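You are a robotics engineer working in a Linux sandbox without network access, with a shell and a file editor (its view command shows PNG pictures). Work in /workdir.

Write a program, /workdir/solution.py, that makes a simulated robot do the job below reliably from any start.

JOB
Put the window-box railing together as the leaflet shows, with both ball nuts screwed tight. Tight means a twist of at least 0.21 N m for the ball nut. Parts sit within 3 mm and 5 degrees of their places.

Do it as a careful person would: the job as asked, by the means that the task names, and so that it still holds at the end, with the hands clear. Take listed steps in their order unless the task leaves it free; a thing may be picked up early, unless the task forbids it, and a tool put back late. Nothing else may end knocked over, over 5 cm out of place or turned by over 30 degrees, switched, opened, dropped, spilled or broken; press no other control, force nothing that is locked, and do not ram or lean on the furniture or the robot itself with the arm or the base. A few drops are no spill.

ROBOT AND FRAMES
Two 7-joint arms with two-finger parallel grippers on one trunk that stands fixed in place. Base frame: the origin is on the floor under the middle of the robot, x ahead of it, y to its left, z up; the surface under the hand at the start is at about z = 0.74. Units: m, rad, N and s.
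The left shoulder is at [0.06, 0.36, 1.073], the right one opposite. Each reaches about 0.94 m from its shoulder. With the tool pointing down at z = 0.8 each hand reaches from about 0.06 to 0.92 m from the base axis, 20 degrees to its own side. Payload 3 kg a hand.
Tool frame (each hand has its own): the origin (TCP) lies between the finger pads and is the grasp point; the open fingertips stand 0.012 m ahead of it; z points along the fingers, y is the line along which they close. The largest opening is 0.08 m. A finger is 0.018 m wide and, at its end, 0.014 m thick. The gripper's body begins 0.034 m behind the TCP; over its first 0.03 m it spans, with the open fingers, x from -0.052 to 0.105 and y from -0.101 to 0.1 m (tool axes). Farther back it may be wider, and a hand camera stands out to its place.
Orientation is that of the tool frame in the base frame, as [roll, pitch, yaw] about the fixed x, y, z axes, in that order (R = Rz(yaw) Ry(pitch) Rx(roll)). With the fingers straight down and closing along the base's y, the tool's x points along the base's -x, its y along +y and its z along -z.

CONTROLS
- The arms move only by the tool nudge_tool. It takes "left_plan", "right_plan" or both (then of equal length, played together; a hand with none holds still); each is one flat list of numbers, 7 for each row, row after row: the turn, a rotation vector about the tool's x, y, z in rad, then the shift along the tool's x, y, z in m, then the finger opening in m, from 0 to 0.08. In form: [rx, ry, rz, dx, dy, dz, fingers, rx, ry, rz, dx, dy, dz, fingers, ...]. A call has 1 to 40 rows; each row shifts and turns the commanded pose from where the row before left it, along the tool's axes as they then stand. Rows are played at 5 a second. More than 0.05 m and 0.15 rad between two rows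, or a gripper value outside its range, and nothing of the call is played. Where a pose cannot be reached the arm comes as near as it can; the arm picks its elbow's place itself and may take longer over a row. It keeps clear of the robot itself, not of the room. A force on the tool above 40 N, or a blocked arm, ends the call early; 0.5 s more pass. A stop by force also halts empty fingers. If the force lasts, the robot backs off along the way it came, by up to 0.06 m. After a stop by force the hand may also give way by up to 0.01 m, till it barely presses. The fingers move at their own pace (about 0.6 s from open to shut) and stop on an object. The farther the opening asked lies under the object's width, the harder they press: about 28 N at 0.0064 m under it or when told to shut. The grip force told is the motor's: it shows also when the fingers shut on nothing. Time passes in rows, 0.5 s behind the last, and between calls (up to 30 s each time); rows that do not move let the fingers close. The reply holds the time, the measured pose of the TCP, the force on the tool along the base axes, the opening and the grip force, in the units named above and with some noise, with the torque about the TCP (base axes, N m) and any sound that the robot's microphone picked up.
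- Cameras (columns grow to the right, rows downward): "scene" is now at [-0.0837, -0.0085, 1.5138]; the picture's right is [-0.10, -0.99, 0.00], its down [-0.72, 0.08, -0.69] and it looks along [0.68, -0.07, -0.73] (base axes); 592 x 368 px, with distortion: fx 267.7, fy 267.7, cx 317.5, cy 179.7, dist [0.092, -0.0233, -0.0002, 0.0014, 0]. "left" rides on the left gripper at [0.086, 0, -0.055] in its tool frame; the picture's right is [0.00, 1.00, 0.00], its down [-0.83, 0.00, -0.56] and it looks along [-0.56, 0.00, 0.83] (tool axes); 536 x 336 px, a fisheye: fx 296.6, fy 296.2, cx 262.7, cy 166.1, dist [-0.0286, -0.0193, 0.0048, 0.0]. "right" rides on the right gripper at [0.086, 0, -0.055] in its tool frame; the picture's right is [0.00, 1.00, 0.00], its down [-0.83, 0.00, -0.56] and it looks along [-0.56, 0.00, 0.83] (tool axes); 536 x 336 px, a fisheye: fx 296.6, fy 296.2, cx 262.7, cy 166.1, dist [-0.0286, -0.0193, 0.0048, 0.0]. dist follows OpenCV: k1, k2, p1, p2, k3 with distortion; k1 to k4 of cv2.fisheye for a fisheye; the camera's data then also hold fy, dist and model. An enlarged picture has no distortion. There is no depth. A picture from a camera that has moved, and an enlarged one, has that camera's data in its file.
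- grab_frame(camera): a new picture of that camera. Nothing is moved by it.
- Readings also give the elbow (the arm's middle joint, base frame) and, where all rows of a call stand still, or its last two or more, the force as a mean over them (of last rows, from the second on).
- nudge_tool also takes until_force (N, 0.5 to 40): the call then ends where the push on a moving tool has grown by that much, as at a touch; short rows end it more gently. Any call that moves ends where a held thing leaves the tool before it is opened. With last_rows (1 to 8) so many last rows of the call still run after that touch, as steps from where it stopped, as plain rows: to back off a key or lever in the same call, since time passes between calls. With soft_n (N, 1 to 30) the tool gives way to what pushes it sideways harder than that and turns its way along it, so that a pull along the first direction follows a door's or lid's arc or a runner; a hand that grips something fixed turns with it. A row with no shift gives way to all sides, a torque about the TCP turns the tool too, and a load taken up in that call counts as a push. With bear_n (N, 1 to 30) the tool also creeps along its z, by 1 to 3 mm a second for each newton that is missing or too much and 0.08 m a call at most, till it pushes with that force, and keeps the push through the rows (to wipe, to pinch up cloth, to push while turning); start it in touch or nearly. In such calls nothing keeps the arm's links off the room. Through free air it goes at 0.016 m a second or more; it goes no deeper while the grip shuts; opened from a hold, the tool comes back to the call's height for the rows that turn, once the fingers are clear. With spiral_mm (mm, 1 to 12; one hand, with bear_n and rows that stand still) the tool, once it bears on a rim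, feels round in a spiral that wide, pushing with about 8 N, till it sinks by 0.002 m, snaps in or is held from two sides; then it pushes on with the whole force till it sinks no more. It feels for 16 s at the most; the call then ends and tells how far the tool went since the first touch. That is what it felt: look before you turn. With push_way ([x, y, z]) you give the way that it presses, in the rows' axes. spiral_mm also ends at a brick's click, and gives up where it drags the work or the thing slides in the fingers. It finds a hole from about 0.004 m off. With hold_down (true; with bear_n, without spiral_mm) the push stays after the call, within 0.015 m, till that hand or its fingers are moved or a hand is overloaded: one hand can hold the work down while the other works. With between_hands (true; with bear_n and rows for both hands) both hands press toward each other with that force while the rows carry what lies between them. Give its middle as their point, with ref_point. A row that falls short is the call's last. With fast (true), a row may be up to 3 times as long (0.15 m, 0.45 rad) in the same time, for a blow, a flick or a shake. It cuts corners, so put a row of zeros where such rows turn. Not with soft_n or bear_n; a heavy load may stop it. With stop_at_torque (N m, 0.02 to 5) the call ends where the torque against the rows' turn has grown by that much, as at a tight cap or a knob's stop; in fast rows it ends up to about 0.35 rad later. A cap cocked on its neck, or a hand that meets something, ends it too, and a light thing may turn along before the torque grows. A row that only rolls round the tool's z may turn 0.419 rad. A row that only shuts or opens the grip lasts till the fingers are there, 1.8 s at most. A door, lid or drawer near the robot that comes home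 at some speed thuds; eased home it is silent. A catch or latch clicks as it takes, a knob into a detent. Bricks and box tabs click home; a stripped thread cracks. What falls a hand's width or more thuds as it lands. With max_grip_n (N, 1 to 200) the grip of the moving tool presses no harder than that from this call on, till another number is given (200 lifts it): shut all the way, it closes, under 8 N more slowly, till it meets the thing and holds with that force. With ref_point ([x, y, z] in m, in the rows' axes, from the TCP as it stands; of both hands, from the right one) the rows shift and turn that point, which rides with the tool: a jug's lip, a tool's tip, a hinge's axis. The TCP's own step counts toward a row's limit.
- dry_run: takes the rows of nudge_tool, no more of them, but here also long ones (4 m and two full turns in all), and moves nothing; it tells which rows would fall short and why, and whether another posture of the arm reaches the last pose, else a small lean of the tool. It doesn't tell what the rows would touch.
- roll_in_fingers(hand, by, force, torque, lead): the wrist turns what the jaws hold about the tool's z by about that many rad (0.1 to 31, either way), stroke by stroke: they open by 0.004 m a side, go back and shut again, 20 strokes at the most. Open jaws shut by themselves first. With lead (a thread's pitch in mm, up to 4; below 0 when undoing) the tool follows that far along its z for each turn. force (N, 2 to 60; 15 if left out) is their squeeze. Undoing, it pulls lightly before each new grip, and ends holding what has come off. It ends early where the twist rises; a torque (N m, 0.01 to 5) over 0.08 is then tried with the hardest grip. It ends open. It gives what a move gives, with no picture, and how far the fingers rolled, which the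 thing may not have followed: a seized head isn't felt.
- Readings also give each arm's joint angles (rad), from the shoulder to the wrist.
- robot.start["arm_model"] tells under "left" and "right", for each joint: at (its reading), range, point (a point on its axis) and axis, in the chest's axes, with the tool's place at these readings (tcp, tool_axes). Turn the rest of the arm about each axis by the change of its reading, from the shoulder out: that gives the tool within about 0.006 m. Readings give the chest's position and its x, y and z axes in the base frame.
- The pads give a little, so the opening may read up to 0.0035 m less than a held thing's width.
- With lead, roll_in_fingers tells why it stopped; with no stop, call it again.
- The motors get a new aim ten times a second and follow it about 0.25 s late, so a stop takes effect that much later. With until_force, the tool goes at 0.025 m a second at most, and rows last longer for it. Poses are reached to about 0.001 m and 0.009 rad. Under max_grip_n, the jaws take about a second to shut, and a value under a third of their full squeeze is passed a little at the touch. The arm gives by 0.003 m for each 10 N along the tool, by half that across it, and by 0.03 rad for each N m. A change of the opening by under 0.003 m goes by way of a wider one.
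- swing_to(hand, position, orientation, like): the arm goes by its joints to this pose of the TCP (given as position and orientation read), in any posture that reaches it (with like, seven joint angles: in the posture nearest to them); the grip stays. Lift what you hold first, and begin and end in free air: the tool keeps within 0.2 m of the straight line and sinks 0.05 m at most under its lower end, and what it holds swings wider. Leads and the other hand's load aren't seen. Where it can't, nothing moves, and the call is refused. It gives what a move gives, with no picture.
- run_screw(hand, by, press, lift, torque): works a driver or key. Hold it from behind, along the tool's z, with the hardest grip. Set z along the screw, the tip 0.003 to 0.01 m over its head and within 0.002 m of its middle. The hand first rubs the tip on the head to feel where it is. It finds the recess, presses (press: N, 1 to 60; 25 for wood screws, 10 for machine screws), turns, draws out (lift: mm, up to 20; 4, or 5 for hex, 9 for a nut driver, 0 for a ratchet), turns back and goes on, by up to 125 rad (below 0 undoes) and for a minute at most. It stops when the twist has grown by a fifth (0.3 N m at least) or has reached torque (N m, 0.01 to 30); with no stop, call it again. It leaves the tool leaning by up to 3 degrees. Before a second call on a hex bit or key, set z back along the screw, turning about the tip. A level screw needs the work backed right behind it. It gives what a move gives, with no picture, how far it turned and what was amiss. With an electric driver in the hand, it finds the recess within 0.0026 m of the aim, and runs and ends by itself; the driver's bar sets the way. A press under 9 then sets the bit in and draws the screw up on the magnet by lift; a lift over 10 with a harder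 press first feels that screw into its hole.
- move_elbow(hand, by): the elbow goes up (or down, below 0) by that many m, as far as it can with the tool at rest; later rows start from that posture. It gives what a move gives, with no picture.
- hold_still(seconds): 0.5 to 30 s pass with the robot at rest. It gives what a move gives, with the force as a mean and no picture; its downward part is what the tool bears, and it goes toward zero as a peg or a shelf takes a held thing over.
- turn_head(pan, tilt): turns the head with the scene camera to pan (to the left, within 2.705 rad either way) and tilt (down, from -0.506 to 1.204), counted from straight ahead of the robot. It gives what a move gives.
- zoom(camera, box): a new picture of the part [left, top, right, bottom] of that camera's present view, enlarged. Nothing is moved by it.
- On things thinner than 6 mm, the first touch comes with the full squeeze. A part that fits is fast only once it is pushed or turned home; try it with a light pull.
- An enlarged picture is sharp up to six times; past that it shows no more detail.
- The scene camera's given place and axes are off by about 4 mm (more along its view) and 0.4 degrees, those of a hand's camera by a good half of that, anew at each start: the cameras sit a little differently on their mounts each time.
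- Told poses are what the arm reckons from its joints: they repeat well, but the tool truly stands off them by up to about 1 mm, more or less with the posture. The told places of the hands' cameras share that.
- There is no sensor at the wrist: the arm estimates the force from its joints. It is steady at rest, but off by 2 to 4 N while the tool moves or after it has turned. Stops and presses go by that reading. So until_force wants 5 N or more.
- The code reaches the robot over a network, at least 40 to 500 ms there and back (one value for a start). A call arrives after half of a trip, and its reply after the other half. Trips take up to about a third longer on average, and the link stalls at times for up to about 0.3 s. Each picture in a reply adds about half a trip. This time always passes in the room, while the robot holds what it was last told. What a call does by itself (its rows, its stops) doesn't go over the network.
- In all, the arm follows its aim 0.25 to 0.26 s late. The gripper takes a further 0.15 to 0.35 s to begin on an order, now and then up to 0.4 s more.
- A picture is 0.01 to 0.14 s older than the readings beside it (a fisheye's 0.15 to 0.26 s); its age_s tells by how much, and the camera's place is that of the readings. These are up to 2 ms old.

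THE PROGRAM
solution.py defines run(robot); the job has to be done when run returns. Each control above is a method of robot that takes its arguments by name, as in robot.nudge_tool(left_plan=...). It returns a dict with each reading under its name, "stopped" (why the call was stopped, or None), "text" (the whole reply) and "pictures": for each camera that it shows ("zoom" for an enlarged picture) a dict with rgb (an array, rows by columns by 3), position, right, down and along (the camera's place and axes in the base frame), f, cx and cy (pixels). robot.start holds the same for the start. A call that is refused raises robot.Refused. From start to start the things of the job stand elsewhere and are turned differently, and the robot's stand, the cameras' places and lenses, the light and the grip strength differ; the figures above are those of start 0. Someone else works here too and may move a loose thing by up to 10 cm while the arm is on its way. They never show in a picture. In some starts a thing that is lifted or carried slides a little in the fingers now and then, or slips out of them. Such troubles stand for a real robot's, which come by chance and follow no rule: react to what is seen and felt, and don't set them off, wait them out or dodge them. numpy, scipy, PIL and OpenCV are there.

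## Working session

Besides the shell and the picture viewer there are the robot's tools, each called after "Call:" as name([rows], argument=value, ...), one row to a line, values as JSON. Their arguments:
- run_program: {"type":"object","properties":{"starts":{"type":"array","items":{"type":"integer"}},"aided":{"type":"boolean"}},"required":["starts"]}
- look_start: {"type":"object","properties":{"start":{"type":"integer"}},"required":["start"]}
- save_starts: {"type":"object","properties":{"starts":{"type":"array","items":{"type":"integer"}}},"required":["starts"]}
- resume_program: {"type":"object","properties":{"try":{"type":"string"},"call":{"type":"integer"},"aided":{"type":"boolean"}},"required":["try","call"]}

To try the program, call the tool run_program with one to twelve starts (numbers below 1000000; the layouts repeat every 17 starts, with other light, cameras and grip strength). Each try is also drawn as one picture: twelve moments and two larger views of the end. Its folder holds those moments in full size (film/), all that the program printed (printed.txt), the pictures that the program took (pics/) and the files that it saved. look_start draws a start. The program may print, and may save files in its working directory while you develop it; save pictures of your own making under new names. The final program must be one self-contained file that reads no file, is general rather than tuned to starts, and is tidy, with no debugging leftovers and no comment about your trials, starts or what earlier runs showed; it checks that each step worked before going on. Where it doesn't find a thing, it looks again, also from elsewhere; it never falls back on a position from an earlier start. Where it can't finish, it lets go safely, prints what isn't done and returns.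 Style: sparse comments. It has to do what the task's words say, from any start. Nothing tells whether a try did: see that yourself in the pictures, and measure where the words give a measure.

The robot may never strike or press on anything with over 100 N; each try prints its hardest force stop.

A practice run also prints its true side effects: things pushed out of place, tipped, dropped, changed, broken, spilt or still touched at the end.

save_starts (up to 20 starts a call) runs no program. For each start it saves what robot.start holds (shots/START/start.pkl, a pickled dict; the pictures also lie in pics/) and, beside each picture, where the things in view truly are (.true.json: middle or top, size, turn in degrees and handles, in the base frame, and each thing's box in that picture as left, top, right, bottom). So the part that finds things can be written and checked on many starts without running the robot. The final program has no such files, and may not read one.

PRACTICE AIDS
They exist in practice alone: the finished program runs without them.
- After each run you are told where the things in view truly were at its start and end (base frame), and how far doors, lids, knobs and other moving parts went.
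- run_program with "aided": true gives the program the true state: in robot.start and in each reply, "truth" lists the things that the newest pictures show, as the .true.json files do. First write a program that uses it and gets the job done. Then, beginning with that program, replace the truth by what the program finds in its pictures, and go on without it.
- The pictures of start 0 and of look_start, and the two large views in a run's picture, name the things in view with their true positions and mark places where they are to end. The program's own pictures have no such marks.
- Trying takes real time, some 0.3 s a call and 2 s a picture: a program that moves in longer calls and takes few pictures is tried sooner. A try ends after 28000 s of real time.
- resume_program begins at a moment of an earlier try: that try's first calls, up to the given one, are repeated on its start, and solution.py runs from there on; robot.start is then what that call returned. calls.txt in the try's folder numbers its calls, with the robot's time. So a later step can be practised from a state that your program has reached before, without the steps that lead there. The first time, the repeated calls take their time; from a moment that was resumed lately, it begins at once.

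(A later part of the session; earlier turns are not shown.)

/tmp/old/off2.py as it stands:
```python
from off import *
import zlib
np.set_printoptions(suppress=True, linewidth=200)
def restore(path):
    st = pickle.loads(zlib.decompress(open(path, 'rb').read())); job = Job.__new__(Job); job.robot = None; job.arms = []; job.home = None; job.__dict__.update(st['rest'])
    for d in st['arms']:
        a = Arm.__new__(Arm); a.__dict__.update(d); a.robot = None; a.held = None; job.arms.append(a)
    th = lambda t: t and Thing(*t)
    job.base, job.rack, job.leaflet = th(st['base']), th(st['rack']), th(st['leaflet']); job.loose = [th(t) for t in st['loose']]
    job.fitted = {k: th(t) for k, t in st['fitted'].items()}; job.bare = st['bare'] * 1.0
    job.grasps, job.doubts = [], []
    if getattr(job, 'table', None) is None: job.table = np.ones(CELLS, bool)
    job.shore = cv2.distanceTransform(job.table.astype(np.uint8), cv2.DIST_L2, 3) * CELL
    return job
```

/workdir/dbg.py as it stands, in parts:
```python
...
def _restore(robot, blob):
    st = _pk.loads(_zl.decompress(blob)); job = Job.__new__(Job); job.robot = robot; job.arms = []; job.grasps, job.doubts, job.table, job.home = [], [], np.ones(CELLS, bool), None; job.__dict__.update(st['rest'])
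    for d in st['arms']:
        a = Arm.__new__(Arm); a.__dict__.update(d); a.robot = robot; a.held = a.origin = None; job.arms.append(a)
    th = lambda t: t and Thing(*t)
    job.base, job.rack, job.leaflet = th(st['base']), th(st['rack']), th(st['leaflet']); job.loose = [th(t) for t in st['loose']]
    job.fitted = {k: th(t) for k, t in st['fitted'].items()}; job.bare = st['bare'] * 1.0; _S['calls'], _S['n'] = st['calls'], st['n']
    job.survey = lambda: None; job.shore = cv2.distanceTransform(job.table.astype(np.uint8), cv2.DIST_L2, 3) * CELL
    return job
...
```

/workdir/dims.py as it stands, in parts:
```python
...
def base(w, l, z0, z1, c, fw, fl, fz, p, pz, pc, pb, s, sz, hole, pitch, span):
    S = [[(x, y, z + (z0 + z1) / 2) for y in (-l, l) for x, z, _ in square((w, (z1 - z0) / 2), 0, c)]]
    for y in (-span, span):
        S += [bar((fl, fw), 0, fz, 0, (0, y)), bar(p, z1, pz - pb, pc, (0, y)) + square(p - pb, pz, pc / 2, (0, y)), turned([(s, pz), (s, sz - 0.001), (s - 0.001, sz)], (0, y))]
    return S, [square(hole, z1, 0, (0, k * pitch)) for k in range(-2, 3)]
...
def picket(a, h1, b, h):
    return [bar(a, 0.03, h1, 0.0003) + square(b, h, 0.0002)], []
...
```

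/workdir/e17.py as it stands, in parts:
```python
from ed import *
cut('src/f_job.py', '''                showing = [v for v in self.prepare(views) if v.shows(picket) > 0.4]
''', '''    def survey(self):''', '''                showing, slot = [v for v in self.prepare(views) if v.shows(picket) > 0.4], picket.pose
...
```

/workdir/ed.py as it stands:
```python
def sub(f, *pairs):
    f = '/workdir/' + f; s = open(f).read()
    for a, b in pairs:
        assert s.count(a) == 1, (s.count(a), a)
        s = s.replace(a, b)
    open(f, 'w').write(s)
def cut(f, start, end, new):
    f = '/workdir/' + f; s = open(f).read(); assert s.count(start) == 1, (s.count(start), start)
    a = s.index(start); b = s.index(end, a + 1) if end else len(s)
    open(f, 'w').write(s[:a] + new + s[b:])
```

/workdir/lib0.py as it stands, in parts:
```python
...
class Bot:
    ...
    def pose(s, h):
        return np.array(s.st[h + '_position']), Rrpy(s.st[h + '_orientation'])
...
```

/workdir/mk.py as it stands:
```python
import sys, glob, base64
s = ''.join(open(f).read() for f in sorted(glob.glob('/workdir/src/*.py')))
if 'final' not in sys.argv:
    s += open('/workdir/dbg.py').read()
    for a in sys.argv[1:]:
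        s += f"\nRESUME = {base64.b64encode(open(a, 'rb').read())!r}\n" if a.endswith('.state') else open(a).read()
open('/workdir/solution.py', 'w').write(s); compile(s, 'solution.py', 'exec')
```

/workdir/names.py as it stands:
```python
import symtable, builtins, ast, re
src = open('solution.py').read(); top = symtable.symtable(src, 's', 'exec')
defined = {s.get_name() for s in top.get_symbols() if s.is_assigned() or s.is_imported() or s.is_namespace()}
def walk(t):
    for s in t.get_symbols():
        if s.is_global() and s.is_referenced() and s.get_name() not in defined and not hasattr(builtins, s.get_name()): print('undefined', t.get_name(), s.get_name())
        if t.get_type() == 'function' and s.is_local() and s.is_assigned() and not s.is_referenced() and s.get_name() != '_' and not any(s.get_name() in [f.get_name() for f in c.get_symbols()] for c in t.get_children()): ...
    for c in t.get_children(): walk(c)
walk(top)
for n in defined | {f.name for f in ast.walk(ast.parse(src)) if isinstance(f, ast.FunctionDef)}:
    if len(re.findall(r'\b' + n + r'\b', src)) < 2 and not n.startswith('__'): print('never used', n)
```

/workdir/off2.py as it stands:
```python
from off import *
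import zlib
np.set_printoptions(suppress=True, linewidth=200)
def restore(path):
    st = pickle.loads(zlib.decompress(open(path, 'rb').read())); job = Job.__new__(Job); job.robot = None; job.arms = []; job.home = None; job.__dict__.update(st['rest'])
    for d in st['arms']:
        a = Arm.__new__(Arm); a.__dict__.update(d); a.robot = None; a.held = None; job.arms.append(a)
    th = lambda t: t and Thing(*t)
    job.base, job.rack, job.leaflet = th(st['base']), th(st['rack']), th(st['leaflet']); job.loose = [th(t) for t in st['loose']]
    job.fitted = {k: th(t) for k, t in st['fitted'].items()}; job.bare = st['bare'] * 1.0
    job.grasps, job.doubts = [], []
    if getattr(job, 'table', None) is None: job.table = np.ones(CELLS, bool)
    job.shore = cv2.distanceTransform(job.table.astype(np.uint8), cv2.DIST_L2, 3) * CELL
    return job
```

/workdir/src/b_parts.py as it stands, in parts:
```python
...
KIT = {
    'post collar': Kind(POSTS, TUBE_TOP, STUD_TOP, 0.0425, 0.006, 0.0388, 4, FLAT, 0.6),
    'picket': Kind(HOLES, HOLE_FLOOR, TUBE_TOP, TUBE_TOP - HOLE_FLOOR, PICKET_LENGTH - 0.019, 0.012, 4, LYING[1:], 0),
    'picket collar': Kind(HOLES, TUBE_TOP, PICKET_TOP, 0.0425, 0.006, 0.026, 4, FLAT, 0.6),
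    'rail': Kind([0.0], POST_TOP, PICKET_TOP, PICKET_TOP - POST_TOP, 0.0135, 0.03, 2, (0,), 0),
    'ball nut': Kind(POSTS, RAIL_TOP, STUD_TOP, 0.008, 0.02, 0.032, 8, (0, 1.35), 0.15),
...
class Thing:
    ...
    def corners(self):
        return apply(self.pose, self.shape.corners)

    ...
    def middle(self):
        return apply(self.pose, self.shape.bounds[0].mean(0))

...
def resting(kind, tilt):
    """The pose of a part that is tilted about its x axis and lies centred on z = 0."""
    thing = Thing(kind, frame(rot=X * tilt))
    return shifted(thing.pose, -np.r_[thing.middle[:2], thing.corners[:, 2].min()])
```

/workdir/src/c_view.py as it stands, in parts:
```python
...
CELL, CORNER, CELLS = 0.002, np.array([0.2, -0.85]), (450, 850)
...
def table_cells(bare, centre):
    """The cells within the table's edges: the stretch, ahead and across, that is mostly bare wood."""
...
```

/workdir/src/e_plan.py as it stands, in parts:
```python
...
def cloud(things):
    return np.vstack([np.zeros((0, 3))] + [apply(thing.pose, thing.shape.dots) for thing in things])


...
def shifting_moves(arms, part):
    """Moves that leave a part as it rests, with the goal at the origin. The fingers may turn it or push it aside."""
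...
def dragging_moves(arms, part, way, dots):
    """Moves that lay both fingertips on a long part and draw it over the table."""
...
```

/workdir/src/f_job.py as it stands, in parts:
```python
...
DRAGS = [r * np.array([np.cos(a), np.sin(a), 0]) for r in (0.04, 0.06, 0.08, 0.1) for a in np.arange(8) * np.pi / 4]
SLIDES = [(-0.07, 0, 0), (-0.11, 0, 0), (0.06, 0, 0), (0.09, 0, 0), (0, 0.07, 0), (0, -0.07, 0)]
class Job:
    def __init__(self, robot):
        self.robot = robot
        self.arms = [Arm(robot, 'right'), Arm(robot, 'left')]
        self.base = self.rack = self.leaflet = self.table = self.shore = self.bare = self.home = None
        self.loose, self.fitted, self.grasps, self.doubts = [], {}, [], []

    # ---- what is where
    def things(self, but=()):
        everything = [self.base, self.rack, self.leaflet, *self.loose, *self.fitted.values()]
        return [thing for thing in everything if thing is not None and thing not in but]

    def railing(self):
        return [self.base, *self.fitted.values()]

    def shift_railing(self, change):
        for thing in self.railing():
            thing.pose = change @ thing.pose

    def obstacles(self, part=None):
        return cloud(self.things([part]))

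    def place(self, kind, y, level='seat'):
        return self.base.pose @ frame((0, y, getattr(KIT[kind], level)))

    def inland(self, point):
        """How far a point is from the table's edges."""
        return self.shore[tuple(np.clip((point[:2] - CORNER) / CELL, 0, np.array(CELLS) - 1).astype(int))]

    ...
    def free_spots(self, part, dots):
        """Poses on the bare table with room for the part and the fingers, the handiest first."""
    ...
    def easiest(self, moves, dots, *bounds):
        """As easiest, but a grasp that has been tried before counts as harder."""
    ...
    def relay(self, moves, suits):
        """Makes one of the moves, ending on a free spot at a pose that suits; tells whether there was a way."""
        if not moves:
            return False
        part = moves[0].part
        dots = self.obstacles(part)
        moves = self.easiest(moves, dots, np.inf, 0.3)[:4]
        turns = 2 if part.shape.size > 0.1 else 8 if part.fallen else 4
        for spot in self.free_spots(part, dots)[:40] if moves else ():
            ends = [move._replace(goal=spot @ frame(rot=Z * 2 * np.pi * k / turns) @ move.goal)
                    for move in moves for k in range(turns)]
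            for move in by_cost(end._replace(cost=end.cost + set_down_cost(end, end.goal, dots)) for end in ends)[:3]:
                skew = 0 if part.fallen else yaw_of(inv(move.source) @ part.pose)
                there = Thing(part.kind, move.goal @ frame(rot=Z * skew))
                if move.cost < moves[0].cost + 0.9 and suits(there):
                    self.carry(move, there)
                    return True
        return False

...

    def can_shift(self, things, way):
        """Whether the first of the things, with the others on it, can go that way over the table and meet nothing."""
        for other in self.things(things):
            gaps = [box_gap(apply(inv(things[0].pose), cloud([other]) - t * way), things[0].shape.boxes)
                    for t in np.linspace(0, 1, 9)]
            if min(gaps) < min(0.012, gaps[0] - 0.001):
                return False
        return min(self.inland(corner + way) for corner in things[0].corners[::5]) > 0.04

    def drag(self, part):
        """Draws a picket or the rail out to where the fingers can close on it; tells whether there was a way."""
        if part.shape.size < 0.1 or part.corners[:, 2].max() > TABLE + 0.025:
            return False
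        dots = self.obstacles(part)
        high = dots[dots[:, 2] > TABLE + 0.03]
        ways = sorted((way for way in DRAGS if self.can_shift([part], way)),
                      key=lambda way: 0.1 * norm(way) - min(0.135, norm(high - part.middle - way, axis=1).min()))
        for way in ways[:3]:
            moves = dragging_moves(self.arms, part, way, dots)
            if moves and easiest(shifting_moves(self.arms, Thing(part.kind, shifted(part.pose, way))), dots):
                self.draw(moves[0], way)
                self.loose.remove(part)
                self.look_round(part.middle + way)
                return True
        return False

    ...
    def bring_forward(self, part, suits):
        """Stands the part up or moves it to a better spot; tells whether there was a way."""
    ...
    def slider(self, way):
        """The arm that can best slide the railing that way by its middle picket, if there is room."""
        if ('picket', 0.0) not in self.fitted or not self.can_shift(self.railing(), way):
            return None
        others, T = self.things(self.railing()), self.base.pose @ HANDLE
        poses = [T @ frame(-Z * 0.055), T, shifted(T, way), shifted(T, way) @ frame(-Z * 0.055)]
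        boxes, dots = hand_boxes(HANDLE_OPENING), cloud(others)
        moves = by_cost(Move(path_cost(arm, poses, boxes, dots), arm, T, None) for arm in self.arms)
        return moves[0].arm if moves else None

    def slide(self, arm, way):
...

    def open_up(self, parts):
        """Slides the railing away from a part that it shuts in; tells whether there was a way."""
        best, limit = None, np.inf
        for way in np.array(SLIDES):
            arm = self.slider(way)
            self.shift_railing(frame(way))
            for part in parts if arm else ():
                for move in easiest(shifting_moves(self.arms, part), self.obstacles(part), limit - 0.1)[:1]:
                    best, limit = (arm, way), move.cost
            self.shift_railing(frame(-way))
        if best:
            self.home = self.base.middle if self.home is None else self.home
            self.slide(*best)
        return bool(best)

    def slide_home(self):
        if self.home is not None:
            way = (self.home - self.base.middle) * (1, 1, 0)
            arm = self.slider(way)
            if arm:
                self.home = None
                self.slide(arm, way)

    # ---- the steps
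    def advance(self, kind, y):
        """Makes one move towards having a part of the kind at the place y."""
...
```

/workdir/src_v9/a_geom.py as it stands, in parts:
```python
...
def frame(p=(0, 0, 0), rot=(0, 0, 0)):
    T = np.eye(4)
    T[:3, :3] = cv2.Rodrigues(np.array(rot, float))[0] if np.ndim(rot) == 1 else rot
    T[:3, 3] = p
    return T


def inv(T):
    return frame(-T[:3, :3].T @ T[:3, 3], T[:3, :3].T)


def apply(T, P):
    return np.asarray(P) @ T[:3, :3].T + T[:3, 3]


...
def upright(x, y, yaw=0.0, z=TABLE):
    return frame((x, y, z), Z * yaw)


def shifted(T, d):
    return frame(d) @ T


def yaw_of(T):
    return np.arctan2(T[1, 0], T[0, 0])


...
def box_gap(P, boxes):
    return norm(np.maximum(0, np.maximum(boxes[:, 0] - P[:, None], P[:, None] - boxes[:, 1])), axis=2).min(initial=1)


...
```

```bash
cd /workdir && cat src/d_arm.py
```

```text
# ---------------------------------------------------------------- arms

OPEN = 0.08
ZOOM_LIMIT = 0.13


class Trouble(Exception):
    """A step did not go as planned; a part may have gone astray near some place."""

    def __init__(self, words, part=None, near=None):
        super().__init__(words)
        self.part, self.spot = part, near

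    @property
    def near(self):
        return self.part.middle if self.spot is None and self.part else self.spot


def hand_pose(p, yaw=0.0, lean=0.0):
    """Fingers down, the camera on the robot's side at yaw 0; lean swings the fingers away from the camera."""
    return frame(p, Z * yaw) @ frame(rot=-Y * lean) @ frame(rot=Y * np.pi)


def finger_shape(width):
    solids = []
    for side in (1, -1):
        def slab(z, inner, outer, half):
            return [(x, side * (width / 2 + y), z) for x in (-half, half) for y in (inner, outer)]
        solids += [slab(0.012, 0, 0.014, 0.009) + slab(-0.007, 0, 0.016, 0.0095),
                   slab(-0.007, 0.009, 0.016, 0.0095) + slab(-0.036, 0.018, 0.027, 0.0105)]
    return Shape(solids)


class Arm:
    def __init__(self, robot, name):
        self.robot, self.name = robot, name
        start = robot.start
        model = start['arm_model'][name]
        chest = frame(start['chest position'], np.array(start['chest axes']).T)
        self.zero, self.limits = np.array(model['at']), np.array(model['range'])
        self.points = apply(chest, model['point'])
        self.axes = np.array(model['axis']) @ chest[:3, :3].T
        self.axes /= norm(self.axes, axis=1, keepdims=True)
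        self.tool = chest @ frame(model['tcp'], Rotation.from_matrix(np.array(model['tool_axes']).T).as_matrix())
        self.side = np.sign(self.points[0, 1])
        self.opening, self.rested, self.parked = OPEN, True, False
        self.held = self.grip = self.clasp = self.origin = None
        self.note(start)
        self.lens = start['pictures'][name]
        self.camera = inv(self.pose) @ View(self.lens).told
        self.mount = np.eye(4)

    def note(self, reply):
        n = self.name
        self.pose = frame(reply[n + '_position'], Rotation.from_euler('xyz', reply[n + '_orientation']).as_matrix())
        self.joints, self.width = np.array(reply[n + '_joint angles']), reply[n + '_width']
        self.force = np.array(reply[n + '_wrist_force'])
        return reply

    def forward(self, q):
        """The tool's pose and each joint's point and axis."""
        T, points, axes = np.eye(4), [], []
        for point, axis, angle in zip(self.points, self.axes, q - self.zero):
            points.append(T[:3, :3] @ point + T[:3, 3])
            axes.append(T[:3, :3] @ axis)
            R = cv2.Rodrigues(axis * angle)[0]
            T = T @ frame(point - R @ point, R)
        return T @ self.tool, np.array(points), np.array(axes)

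    def solve(self, T, near=None):
        """Joint angles for the tool pose T with the elbow up, or swung out as in near; None if there are none."""
        out = T[:3, 3] - 0.2 * T[:3, 2] - self.points[0]
        if norm(out) > 0.81 or np.hypot(out[0], out[1] + 2 * self.points[0, 1]) < 0.26:
            return None
        if near is None:
            near = np.array([np.arctan2(out[1], out[0]) * self.axes[0, 2], 0.2, 0, 1.8, 0, 1.2, 0])
            now, _, axes = self.forward(near)
            near[6] = wrap(yaw_of(T) - yaw_of(now)) * np.sign(axes[6, 2])
        q, free = near * 1.0, [0, 1, 3, 4, 5, 6]
        for _ in range(25):
            now, points, axes = self.forward(q)
            miss = np.r_[T[:3, 3] - now[:3, 3], 0.3 * cv2.Rodrigues(T[:3, :3] @ now[:3, :3].T)[0].ravel()]
            if norm(miss) < 2e-4:
                q[6] = wrap(q[6] - self.limits[6].mean()) + self.limits[6].mean()
                fits = (q > self.limits[:, 0] + 0.08) & (q < self.limits[:, 1] - 0.08)
                return q if fits.all() and q[3] > 0.68 else None
            J = np.c_[np.cross(axes, now[:3, 3] - points), 0.3 * axes].T[:, free]
            change = np.linalg.solve(J.T @ J + 1e-4 * np.eye(6), J.T @ miss)
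            q[free] += change * min(1, 0.5 / np.abs(change).max())
            q[3] = max(q[3], 0.55)
        return None

    def links(self, q):
        """The tool's pose, and capsules (end, end, radius) round the forearm and wrist."""
        T, points, axes = self.forward(q)
        wrist, elbow, across, down = points[5], points[3], -self.side * axes[5], T[:3, 2]
        along = axes[4] * np.sign(axes[4] @ (wrist - elbow))
        knuckle = T[:3, 3] - 0.207 * down
        return T, [(wrist - 0.384 * along, wrist - 0.2 * along, 0.062),
                   (elbow - 0.06 * across, elbow + 0.06 * across, 0.065),
                   (wrist - 0.2 * along + 0.05 * across, wrist + 0.085 * across, 0.05),
                   (wrist - 0.01 * across, wrist + 0.085 * across, 0.055), (wrist, knuckle, 0.052),
                   (knuckle - 0.04 * down, knuckle + 0.07 * down, 0.05)]

    def call(self, control, **arguments):
        self.rested = control == 'hold_still'
        reply = self.note(getattr(self.robot, control)(**arguments))
        if self.held and self.width < self.clasp - 0.007:
            part, self.held = self.held, None
            raise Trouble(f'a {part.kind} slipped out of the fingers', part, self.pose[:3, 3])
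        return reply

    def stages(self, a, b):
        """Postures on the way from a to b, so close that between them the tool keeps near the straight line.

        Where it would not, swing_to takes a detour of its own that is blind to the work."""
        P = np.array([self.forward(q)[0][:3, 3] for q in np.linspace(a, b, 9)])
        if norm(P - np.linspace(P[0], P[-1], 9), axis=1).max() < 0.14 and P[:, 2].min() > P[::8, 2].min() - 0.03:
            return [b]
        return self.stages(a, (a + b) / 2) + self.stages((a + b) / 2, b)

    def swing(self, q):
        """Goes by the joints to the posture q; where that is refused, row by row."""
        for like in self.stages(self.joints, q):
            T = self.forward(like)[0]
            try:
                stopped = self.call('swing_to', hand=self.name, position=T[:3, 3].tolist(), like=like.tolist(),
                                    orientation=Rotation.from_matrix(T[:3, :3]).as_euler('xyz').tolist())['stopped']
            except self.robot.Refused:
                way = np.linspace(self.joints, like, int(np.abs(like - self.joints).max() / 0.5) + 2)[1:]
                stopped = self.move(*(self.forward(posture)[0] for posture in way))
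            if stopped:
                raise Trouble('the arm was stopped on its way')

    def play(self, rows, **options):
        reply = None
        for i in range(0, len(rows), 40):
            reply = self.call('nudge_tool', **{self.name + '_plan': np.ravel(rows[i:i + 40]).tolist()}, **options)
            if reply['stopped']:
                break
        return reply

    def follow(self, path, **options):
        """Goes through the poses, a row for each; gives the reason if it was stopped."""
        steps = [inv(a) @ b for a, b in zip([self.pose] + path, path)]
        return self.play([[*rotvec(s), *s[:3, 3], self.opening] for s in steps], **options)['stopped']

    def move(self, *poses, step=0.03, **options):
        path = []
        for A, B in zip((self.pose, *poses), poses):
            n = max(1, int(np.ceil(max(norm((B - A)[:3, 3]) / step, norm(rotvec(inv(A) @ B)) / 0.13))))
            path += [between(A, B, i / n) for i in range(1, n + 1)]
        return self.follow(path, **options)

    def go(self, *poses, step=0.045):
        """A move through free air."""
        if self.move(*poses, step=step):
            raise Trouble('the arm was stopped on its way')

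    def home_in(self, T, points=(0, 0, 0), within=0.0005):
        """Goes to T and corrects till the points, given in the tool's frame, are truly at their places."""
        for _ in range(5):
            stopped = self.move(T)
            miss = norm((apply(self.pose, points) - apply(T, points))[..., :2], axis=-1).max()
            if stopped or (miss < within and norm(rotvec(inv(self.pose) @ T)) < 0.012):
                return stopped

    def set_fingers(self, opening, **options):
        self.opening = opening
        self.play([[0, 0, 0, 0, 0, 0, opening]] * 2, **options)

    def eye_pose(self, point, distance, yaw=0.0, lean=0.0):
        """The tool pose from which the camera looks at point."""
        T = hand_pose((0, 0, 0), yaw, lean)
        return shifted(T, np.array(point) - apply(T @ self.camera, Z * distance))

    def look(self, points, margin=0.01):
        """An enlarged picture of the points and their surroundings."""
        if not self.rested:
            self.call('hold_still', seconds=0.5)
        q = apply(inv(self.pose @ self.camera), np.atleast_2d(points))
        pad = margin / norm(q, axis=1).min()
        radius = np.hypot(q[:, 0], q[:, 1]) + 1e-9
        angle = np.minimum(np.arctan2(radius, q[:, 2]), 1.2)
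        bent = angle * np.polyval([*self.lens['dist'][::-1], 1], angle ** 2)
        uv = q[:, :2] * (bent / radius)[:, None]
        middle, half = (uv.min(0) + uv.max(0)) / 2, np.maximum(np.ptp(uv, axis=0) / 2 + pad, ZOOM_LIMIT)
        size = np.array(self.lens['rgb'].shape[1::-1])
        low, high = ((middle + s * half) * self.lens['f'] + (self.lens['cx'], self.lens['cy']) for s in (-1, 1))
        low = np.clip(low, 0, size - 40)
        high = np.clip(high, low + 40, size)
        pic = self.robot.zoom(camera=self.name, box=[int(v) for v in (*low, *high)])['pictures']['zoom']
        view = View(pic, self.mount)
        view.tool = view.told @ inv(self.camera)
        view.hand = view.blockers = [(finger_shape(self.width), view.tool)]
        return view
```

```bash
cd /workdir && pkill -f t73.py; cat > t74.py <<'E'
from off2 import *
def state_for(n):
    for f in sorted(glob.glob(f'runs/041_*{n}/s*.state')):
        job = restore(f); have = [k for k, _ in job.fitted]
        if have.count('picket') == 4 and any(p.racked for p in job.loose): return f
for n, x, y, yaw in [(68, 0.125, -0.041, 3), (71, 0.092, 0.091, -1), (64, 0.082, -0.071, 14), (66, 0.046, -0.023, -5), (69, 0.129, -0.073, -38)]:
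    job = restore(state_for(n)); job.table = table_cells(job.bare, job.base.pose[:2, 3]); job.shore = cv2.distanceTransform(job.table.astype(np.uint8), cv2.DIST_L2, 3) * CELL
    part = next(p for p in job.loose if p.kind == 'picket')
    part.pose = job.base.pose @ upright(x, y, np.radians(yaw), 0) @ resting('picket', np.pi / 2)
    print(n, job.base.middle.round(3), np.degrees(yaw_of(job.base.pose)).round(), part.middle.round(3), 'rack', job.rack.middle.round(3), 'leaflet', job.leaflet.middle.round(3))
    print('   ', [(t.kind[:8], *(t.middle - job.base.middle)[:2].round(2).tolist()) for t in job.loose])
    for way in np.array(SLIDES + [(0, 0.14, 0), (0, -0.14, 0), (-0.15, 0, 0)]):
        can = job.can_shift(job.railing(), way)
        blockers = []
        for other in job.things(job.railing()):
            gaps = [box_gap(apply(inv(job.base.pose), cloud([other]) - t * way), job.base.shape.boxes) for t in np.linspace(0, 1, 9)]
            if min(gaps) < min(0.012, gaps[0] - 0.001): blockers.append(other.kind)
        job.shift_railing(frame(way))
        m = easiest(shifting_moves(job.arms, part), job.obstacles(part))
        job.shift_railing(frame(-way))
        print('  ', way[:2], can, blockers, m and round(m[0].cost, 2))
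    dots = job.obstacles(part)
    print('   drags', [(w[:2].round(2).tolist(), round(m[0].cost, 2)) for w in DRAGS if job.can_shift([part], w) for m in [dragging_moves(job.arms, part, w, dots)] if m])
E
timeout 550 python3 t74.py
```

```text
68 [0.69  0.05  0.843] 0.0 [0.815 0.009 0.746] rack [0.792 0.35  0.76 ] leaflet [ 0.982 -0.261  0.869]
    [('picket', 0.13, -0.04), ('rail', -0.14, -0.01), ('picket c', -0.19, -0.06), ('picket c', -0.14, -0.25), ('picket c', -0.07, 0.09), ('picket c', -0.12, 0.27), ('finial', -0.07, -0.08), ('picket c', 0.04, -0.31), ('finial', -0.09, -0.22), ('finial', -0.1, -0.31), ('finial', -0.02, -0.33), ('finial', 0.07, -0.37), ('ball nut', -0.02, -0.47), ('ball nut', -0.15, -0.45)]
   [-0.07  0.  ] False ['rail', 'picket collar', 'finial', 'finial'] 1.64
   [-0.11  0.  ] False ['rail', 'picket collar', 'finial', 'finial'] 1.4
   [0.06 0.  ] True [] []
   [0.09 0.  ] False ['picket'] []
   [0.   0.07] False ['rack', 'finial'] []
   [ 0.   -0.07] False ['picket collar'] []
   [0.   0.14] False ['rack', 'finial'] 2.73
   [ 0.   -0.14] False ['picket collar', 'picket collar', 'finial'] []
   [-0.15  0.  ] False ['rail', 'picket collar', 'picket collar', 'finial', 'finial'] 1.4
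   drags []
71 [0.591 0.001 0.842] 0.0 [0.683 0.092 0.746] rack [0.57  0.352 0.76 ] leaflet [ 0.883 -0.331  0.869]
    [('picket', 0.09, 0.09), ('rail', -0.14, -0.0), ('picket c', -0.21, -0.02), ('picket c', 0.09, -0.35), ('picket c', -0.2, -0.07), ('picket c', -0.07, -0.25), ('ball nut', -0.09, 0.0), ('finial', 0.15, -0.37), ('finial', -0.07, -0.12), ('picket c', -0.07, 0.09), ('finial', -0.04, -0.44), ('ball nut', 0.12, -0.49), ('finial', -0.17, -0.36), ('finial', -0.1, 0.23)]
   [-0.07  0.  ] False ['rail', 'ball nut', 'finial', 'picket collar'] 0.69
   [-0.11  0.  ] False ['rail', 'ball nut', 'finial', 'picket collar'] 0.0
   [0.06 0.  ] False ['picket'] []
   [0.09 0.  ] False ['picket'] []
   [0.   0.07] False ['finial'] []
   [ 0.   -0.07] False ['picket collar', 'picket collar'] 1.83
   [0.   0.14] False ['rack', 'finial'] []
   [ 0.   -0.14] False ['picket collar', 'picket collar'] 0.93
   [-0.15  0.  ] False ['rail', 'picket collar', 'ball nut', 'finial', 'picket collar'] 0.0
   drags [([0.04, 0.0], np.float64(0.46)), ([0.03, 0.03], np.float64(0.46)), ([0.0, 0.04], np.float64(0.46)), ([-0.0, -0.04], np.float64(0.55)), ([0.03, -0.03], np.float64(0.46)), ([0.04, 0.04], np.float64(0.46)), ([0.0, 0.06], np.float64(0.55)), ([-0.0, -0.06], np.float64(0.55)), ([0.06, 0.06], np.float64(0.46)), ([0.0, 0.08], np.float64(0.55)), ([-0.0, -0.08], np.float64(0.55)), ([0.0, 0.1], np.float64(0.55))]
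64 [ 0.59  -0.05   0.843] 0.0 [ 0.672 -0.12   0.746] rack [0.668 0.284 0.76 ] leaflet [ 0.893 -0.378  0.869]
    [('picket', 0.08, -0.07), ('rail', -0.15, 0.37), ('picket c', -0.12, -0.12), ('picket c', -0.15, -0.03), ('picket c', 0.05, -0.29), ('finial', -0.15, 0.09), ('finial', 0.15, -0.49), ('picket c', -0.02, -0.26), ('picket c', 0.12, -0.37), ('finial', -0.15, -0.25), ('finial', -0.18, -0.29), ('finial', 0.06, -0.4), ('ball nut', -0.18, -0.2), ('ball nut', 0.03, -0.35)]
   [-0.07  0.  ] False ['rail'] 0.69
   [-0.11  0.  ] False ['rail', 'picket collar', 'picket collar', 'finial', 'ball nut'] 0.2
   [0.06 0.  ] False ['picket'] []
   [0.09 0.  ] False ['picket'] []
   [0.   0.07] False ['rack'] 2.0
   [ 0.   -0.07] False ['picket collar', 'picket collar'] []
   [0.   0.14] False ['rack', 'picket'] 1.14
   [ 0.   -0.14] False ['picket', 'picket collar', 'picket collar', 'ball nut'] []
   [-0.15  0.  ] False ['rail', 'picket collar', 'picket collar', 'finial', 'ball nut'] 0.03
   drags [([0.04, 0.0], np.float64(0.87)), ([0.03, 0.03], np.float64(0.87)), ([0.0, 0.04], np.float64(1.0)), ([-0.0, -0.04], np.float64(1.0)), ([0.03, -0.03], np.float64(0.87)), ([0.0, 0.06], np.float64(1.0)), ([-0.0, -0.06], np.float64(1.0)), ([0.04, -0.04], np.float64(0.87)), ([0.0, 0.08], np.float64(1.0)), ([-0.0, -0.08], np.float64(1.0)), ([0.06, -0.06], np.float64(0.87)), ([0.0, 0.1], np.float64(1.0)), ([0.07, -0.07], np.float64(0.87))]
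66 [0.69  0.    0.843] 0.0 [ 0.736 -0.023  0.746] rack [0.692 0.312 0.76 ] leaflet [ 0.993 -0.305  0.869]
    [('picket', 0.05, -0.02), ('rail', -0.16, 0.05), ('finial', -0.2, -0.21), ('picket c', -0.09, -0.08), ('picket c', -0.11, -0.42), ('finial', -0.07, 0.09), ('picket c', 0.05, -0.36), ('picket c', -0.06, -0.23), ('picket c', 0.18, -0.38), ('ball nut', 0.13, -0.53), ('finial', 0.01, -0.25), ('finial', 0.04, -0.45), ('finial', -0.11, -0.29), ('ball nut', -0.16, -0.43)]
   [-0.07  0.  ] False ['rail', 'picket collar', 'finial'] 2.45
   [-0.11  0.  ] False ['rail', 'picket collar', 'finial'] 1.06
   [0.06 0.  ] False ['picket'] []
   [0.09 0.  ] False ['picket'] []
   [0.   0.07] False ['rack', 'picket'] []
   [ 0.   -0.07] False ['picket', 'finial', 'picket collar', 'finial'] []
   [0.   0.14] False ['rack', 'picket'] []
   [ 0.   -0.14] False ['picket', 'finial', 'picket collar', 'picket collar', 'finial'] []
   [-0.15  0.  ] False ['rail', 'finial', 'picket collar', 'finial'] 0.45
   drags []
69 [ 0.69  -0.049  0.842] -0.0 [ 0.819 -0.122  0.746] rack [0.691 0.282 0.76 ] leaflet [ 0.976 -0.397  0.869]
    [('picket', 0.13, -0.07), ('rail', -0.2, 0.18), ('picket c', -0.1, -0.06), ('picket c', -0.19, -0.45), ('picket c', -0.16, -0.39), ('picket c', -0.0, -0.24), ('finial', -0.12, 0.06), ('finial', 0.09, -0.41), ('picket c', -0.05, -0.36), ('finial', 0.11, -0.46), ('finial', -0.18, -0.06), ('finial', -0.19, -0.29), ('ball nut', -0.14, -0.22), ('ball nut', -0.02, -0.5)]
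   [-0.07  0.  ] False ['picket collar'] 2.12
   [-0.11  0.  ] False ['rail', 'picket collar', 'finial', 'ball nut'] 0.33
   [0.06 0.  ] False ['picket'] []
   [0.09 0.  ] False ['picket'] []
   [0.   0.07] False ['rack', 'picket'] []
   [ 0.   -0.07] False ['picket collar'] []
   [0.   0.14] False ['rack', 'picket'] 2.72
   [ 0.   -0.14] False ['picket collar', 'picket collar'] []
   [-0.15  0.  ] False ['rail', 'picket collar', 'finial', 'finial', 'ball nut'] 0.33
   drags []
```

```bash
cd /workdir && cp -r src src_v10 && cat > e18.py <<'E'
from ed import *
F = 'f_job.py' if not __import__('os').path.exists('/workdir/src/src') and 'src' in open('/workdir/ed.py').read() else 'src/f_job.py'
sub(F,
("""        self.loose, self.fitted, self.grasps, self.doubts = [], {}, [], []
""", """        self.loose, self.fitted, self.grasps, self.doubts, self.track = [], {}, [], [], []
"""),
("""        for spot in self.free_spots(part, dots)[:40] if moves else ():
""", """        for spot in self.free_spots(part, np.vstack([dots, cloud(self.track)]))[:40] if moves else ():
"""),
("""    def can_shift(self, things, way):
        \"\"\"Whether the first of the things, with the others on it, can go that way over the table and meet nothing.\"\"\"
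        for other in self.things(things):
            gaps = [box_gap(apply(inv(things[0].pose), cloud([other]) - t * way), things[0].shape.boxes)
                    for t in np.linspace(0, 1, 9)]
            if min(gaps) < min(0.012, gaps[0] - 0.001):
                return False
        return min(self.inland(corner + way) for corner in things[0].corners[::5]) > 0.04
""", """    def in_the_way(self, things, way):
        \"\"\"What the first of the things, with the others on it, would meet on going that way over the table.\"\"\"
        def meets(other):
            gaps = [box_gap(apply(inv(things[0].pose), cloud([other]) - t * way), things[0].shape.boxes)
                    for t in np.linspace(0, 1, 9)]
            return min(gaps) < min(0.012, gaps[0] - 0.001)

        near_edge = min(self.inland(corner + way) for corner in things[0].corners[::5]) < 0.04
        return [other for other in self.things(things) if meets(other)] + ['edge'] * int(near_edge)
"""),
("if self.can_shift([part], way)),", "if not self.in_the_way([part], way)),"),
("""        \"\"\"The arm that can best slide the railing that way by its middle picket, if there is room.\"\"\"
        if ('picket', 0.0) not in self.fitted or not self.can_shift(self.railing(), way):
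""", """        \"\"\"The arm that can best slide the railing that way by its middle picket.\"\"\"
        if ('picket', 0.0) not in self.fitted:
"""))
cut(F, "    def open_up(self, parts):", "    def slide_home(self):", '''    def open_up(self, parts):
        """Slides the railing away from a part that it shuts in, first clearing its track; tells whether it did."""
        best, limit = None, np.inf
        for way in np.array(SLIDES):
            others = self.in_the_way(self.railing(), way)
            arm = all(other in self.loose and other.kind != 'picket' for other in others) and self.slider(way)
            extra = 0.4 * len(others) + bool(others)
            self.shift_railing(frame(way))
            for part in parts if arm and not set(parts) & set(others) else ():
                for move in easiest(shifting_moves(self.arms, part), self.obstacles(part), limit - extra - 0.1)[:1]:
                    best, limit = (arm, way, others), move.cost + extra
            self.shift_railing(frame(-way))
        if best is None:
            return False
        arm, way, others = best
        if others:
            self.track = [Thing('base', shifted(self.base.pose, t * way)) for t in (0.35, 0.7, 1)]
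            return any(self.bring_forward(other, self.handy) for other in others)
        self.home = self.base.middle if self.home is None else self.home
        self.slide(arm, way)
        return True

''')
sub(F, ("""            arm = self.slider(way)
            if arm:
                self.home = None
""", """            arm = not self.in_the_way(self.railing(), way) and self.slider(way)
            if arm:
                self.home, self.track = None, []
"""))
E
cat ed.py; python3 e18.py && sed -i 's/job.grasps, job.doubts = \[\], \[\]/job.grasps, job.doubts, job.track = [], [], []/' off2.py && sed -i 's/job.grasps, job.doubts, job.table, job.home = \[\], \[\], np.ones(CELLS, bool), None;/job.grasps, job.doubts, job.table, job.home, job.track = [], [], np.ones(CELLS, bool), None, [];/; s/'"'"'survey'"'"', '"'"'shore'"'"')}/'"'"'survey'"'"', '"'"'shore'"'"', '"'"'track'"'"')}/' dbg.py && grep -n "track" dbg.py | cut -c1-200; head -5 off.py; sed -n '/def open_up/,/def advance/p' src/f_job.py
```

```text
def sub(f, *pairs):
    f = '/workdir/' + f; s = open(f).read()
    for a, b in pairs:
        assert s.count(a) == 1, (s.count(a), a)
        s = s.replace(a, b)
    open(f, 'w').write(s)
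def cut(f, start, end, new):
    f = '/workdir/' + f; s = open(f).read(); assert s.count(start) == 1, (s.count(start), start)
    a = s.index(start); b = s.index(end, a + 1) if end else len(s)
    open(f, 'w').write(s[:a] + new + s[b:])
95:    rest = {k: v for k, v in job.__dict__.items() if k not in ('robot', 'arms', 'base', 'rack', 'leaflet', 'loose', 'fitted', 'bare', 'survey', 'shore', 'track')}
99:    st = _pk.loads(_zl.decompress(blob)); job = Job.__new__(Job); job.robot = robot; job.arms = []; job.grasps, job.doubts, job.table, job.home, job.track = [], [], np.ones(CELLS, bool), None, []; 
import pickle, glob, json, sys, time, os
from PIL import Image
for _f in sorted(glob.glob('/workdir/src/*.py')): exec(compile(open(_f).read(), _f, 'exec'))
class Fake:
    def __init__(s, n): s.start = pickle.load(open(f'/workdir/shots/{n % 17}/start.pkl', 'rb'))
    def open_up(self, parts):
        """Slides the railing away from a part that it shuts in, first clearing its track; tells whether it did."""
        best, limit = None, np.inf
        for way in np.array(SLIDES):
            others = self.in_the_way(self.railing(), way)
            arm = all(other in self.loose and other.kind != 'picket' for other in others) and self.slider(way)
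            extra = 0.4 * len(others) + bool(others)
            self.shift_railing(frame(way))
            for part in parts if arm and not set(parts) & set(others) else ():
                for move in easiest(shifting_moves(self.arms, part), self.obstacles(part), limit - extra - 0.1)[:1]:
                    best, limit = (arm, way, others), move.cost + extra
            self.shift_railing(frame(-way))
        if best is None:
            return False
        arm, way, others = best
        if others:
            self.track = [Thing('base', shifted(self.base.pose, t * way)) for t in (0.35, 0.7, 1)]
            return any(self.bring_forward(other, self.handy) for other in others)
        self.home = self.base.middle if self.home is None else self.home
        self.slide(arm, way)
        return True

    def slide_home(self):
        if self.home is not None:
            way = (self.home - self.base.middle) * (1, 1, 0)
            arm = not self.in_the_way(self.railing(), way) and self.slider(way)
            if arm:
                self.home, self.track = None, []
                self.slide(arm, way)

    # ---- the steps

    def advance(self, kind, y):
```

```bash
cd /workdir && cat > e19.py <<'E'
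from ed import *
F = 'src/f_job.py'
sub(F,
("""        near_edge = min(self.inland(corner + way) for corner in things[0].corners[::5]) < 0.04
        return [other for other in self.things(things) if meets(other)] + ['edge'] * int(near_edge)
""", """        return [other for other in self.things(things) if meets(other)]

    def stays_inland(self, thing, way):
        return min(self.inland(corner + way) for corner in thing.corners[::5]) > 0.04
"""),
("if not self.in_the_way([part], way)),", "if self.stays_inland(part, way) and not self.in_the_way([part], way)),"),
("""        if ('picket', 0.0) not in self.fitted:
""", """        if ('picket', 0.0) not in self.fitted or not self.stays_inland(self.base, way):
"""))
E
python3 e19.py && cat > t75.py <<'E'
from off2 import *
def state_for(n):
    for f in sorted(glob.glob(f'runs/041_*{n}/s*.state')):
        job = restore(f); have = [k for k, _ in job.fitted]
        if have.count('picket') == 4 and any(p.racked for p in job.loose): return f
cases = [(68, 0.125, -0.041, 3), (71, 0.092, 0.091, -1), (64, 0.082, -0.071, 14), (66, 0.046, -0.023, -5), (69, 0.129, -0.073, -38), (66, 0.136, 0.022, -1), (66, 0.132, -0.136, -27), (68, 0.058, -0.005, 13), (64, 0.092, 0.064, 5), (68, 0.091, -0.061, -8)]
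KIND = 'picket'
for n, x, y, yaw in cases[int(sys.argv[1])::2]:
    job = restore(state_for(n)); job.table = table_cells(job.bare, job.base.pose[:2, 3]); job.shore = cv2.distanceTransform(job.table.astype(np.uint8), cv2.DIST_L2, 3) * CELL
    part = next(p for p in job.loose if p.kind == 'picket')
    part.pose = job.base.pose @ upright(x, y, np.radians(yaw), 0) @ resting('picket', np.pi / 2)
    where = f"{n} {(part.middle - job.base.middle)[:2].round(3)} yaw {yaw:.0f}:"; out = []; t0 = time.time()
    def fit_(move, y): out.append(f'fit {move.cost:.1f}'); job.loose.remove(move.part); job.fitted[move.part.kind, y] = Thing(move.part.kind, job.place(move.part.kind, y))
    def carry(move, there): out.append(f'carry {move.part.kind} {(there.middle - job.base.middle)[:2].round(2)}'); move.part.pose = there.pose
    def slide(arm, way): out.append(f'slide {way[:2].round(2)}'); job.shift_railing(frame(way))
    def draw(move, way): out.append(f'draw {move.part.kind} {way[:2].round(2)}'); job.again = Thing(move.part.kind, shifted(move.part.pose, way))
    job.fit, job.carry, job.slide, job.draw, job.look_round = fit_, carry, slide, draw, lambda near: job.loose.append(job.again)
    y = next(y for y in KIT[KIND].places if (KIND, y) not in job.fitted)
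    try:
        while (KIND, y) not in job.fitted and len(out) < 14: job.advance(KIND, y)
        job.slide_home()
    except Trouble as e: out.append(f'TROUBLE {e}')
    print(where, '; '.join(out), f'{time.time() - t0:.0f}s', flush=True)
E
(OMP_NUM_THREADS=1 timeout 560 python3 t75.py 0 > o2.txt 2>&1 &  OMP_NUM_THREADS=1 timeout 560 python3 t75.py 1 > o3.txt 2>&1; wait); cat o2.txt o3.txt
```

```text
68 [ 0.125 -0.041] yaw 3: carry rail [-0.1   0.41]; carry picket collar [-0.2   0.06]; carry finial [-0.17 -0.12]; carry finial [ 0.11 -0.5 ]; slide [-0.11  0.  ]; fit 0.4; slide [0.11 0.  ] 34s
64 [ 0.082 -0.071] yaw 14: carry rail [-0.1   0.37]; slide [-0.07  0.  ]; fit 0.4; slide [0.07 0.  ] 18s
69 [ 0.129 -0.073] yaw -38: carry picket collar [-0.05 -0.25]; carry rail [-0.07  0.48]; carry picket collar [-0.14  0.38]; slide [-0.07  0.  ]; carry picket [ 0.18 -0.12]; fit 0.3; slide [0.07 0.  ] 24s
66 [ 0.132 -0.136] yaw -27: carry finial [-0.07 -0.01]; TROUBLE no picket can be reached 8s
64 [0.092 0.064] yaw 5: carry rail [-0.1   0.37]; slide [-0.07  0.  ]; fit 0.6; slide [0.07 0.  ] 18s
71 [0.092 0.091] yaw -1: draw rail [-0.   -0.08]; carry ball nut [-0.15  0.44]; carry finial [-0.14 -0.5 ]; carry picket collar [0.   0.27]; carry picket collar [-0.02  0.48]; carry rail [0.18 0.2 ]; draw picket [0.04 0.04]; fit 1.0 80s
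66 [ 0.046 -0.023] yaw -5: carry rail [-0.05  0.44]; carry picket collar [-0.2   0.06]; carry finial [-0.17  0.27]; slide [-0.11  0.  ]; fit 0.6; slide [0.11 0.  ] 53s
66 [0.136 0.022] yaw -1: carry rail [-0.2   0.09]; carry picket collar [-0.15  0.44]; carry finial [-0.02  0.41]; slide [-0.07  0.  ]; carry picket [0.18 0.06]; fit 0.2; slide [0.07 0.  ] 24s
68 [ 0.058 -0.005] yaw 13: carry picket collar [-0.15  0.37]; carry rail [-0.05  0.48]; carry finial [-0.2   0.06]; carry finial [-0.17 -0.12]; slide [-0.11  0.  ]; fit 0.6; slide [0.11 0.  ] 49s
68 [ 0.091 -0.061] yaw -8: carry rail [-0.1   0.41]; carry picket collar [-0.2   0.06]; carry finial [-0.17 -0.12]; carry finial [ 0.11 -0.5 ]; slide [-0.11  0.  ]; fit 0.3; slide [0.11 0.  ] 41s
```

```bash
cd /workdir && awk 'length > 120 {print FILENAME": "FNR}' src/*.py; sed -n '/def in_the_way/,/def draw/p' src/f_job.py; ps aux | grep t7 | head -3
```

```text
    def in_the_way(self, things, way):
        """What the first of the things, with the others on it, would meet on going that way over the table."""
        def meets(other):
            gaps = [box_gap(apply(inv(things[0].pose), cloud([other]) - t * way), things[0].shape.boxes)
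                    for t in np.linspace(0, 1, 9)]
            return min(gaps) < min(0.012, gaps[0] - 0.001)

        return [other for other in self.things(things) if meets(other)]

    def stays_inland(self, thing, way):
        return min(self.inland(corner + way) for corner in thing.corners[::5]) > 0.04

    def drag(self, part):
        """Draws a picket or the rail out to where the fingers can close on it; tells whether there was a way."""
        if part.shape.size < 0.1 or part.corners[:, 2].max() > TABLE + 0.025:
            return False
        dots = self.obstacles(part)
        high = dots[dots[:, 2] > TABLE + 0.03]
        ways = sorted((way for way in DRAGS if self.stays_inland(part, way) and not self.in_the_way([part], way)),
                      key=lambda way: 0.1 * norm(way) - min(0.135, norm(high - part.middle - way, axis=1).min()))
        for way in ways[:3]:
            moves = dragging_moves(self.arms, part, way, dots)
            if moves and easiest(shifting_moves(self.arms, Thing(part.kind, shifted(part.pose, way))), dots):
                self.draw(moves[0], way)
                self.loose.remove(part)
                self.look_round(part.middle + way)
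                return True
        return False

    def draw(self, move, way):
agent    18955  0.0  0.0   4320  2656 ?        S    21:47   0:00 grep t7
```

```bash
cd /workdir && cp -r src src_v11 && python3 mk.py && python3 names.py | wc -l && wc -l solution.py
```

```text
26
1990 solution.py
```

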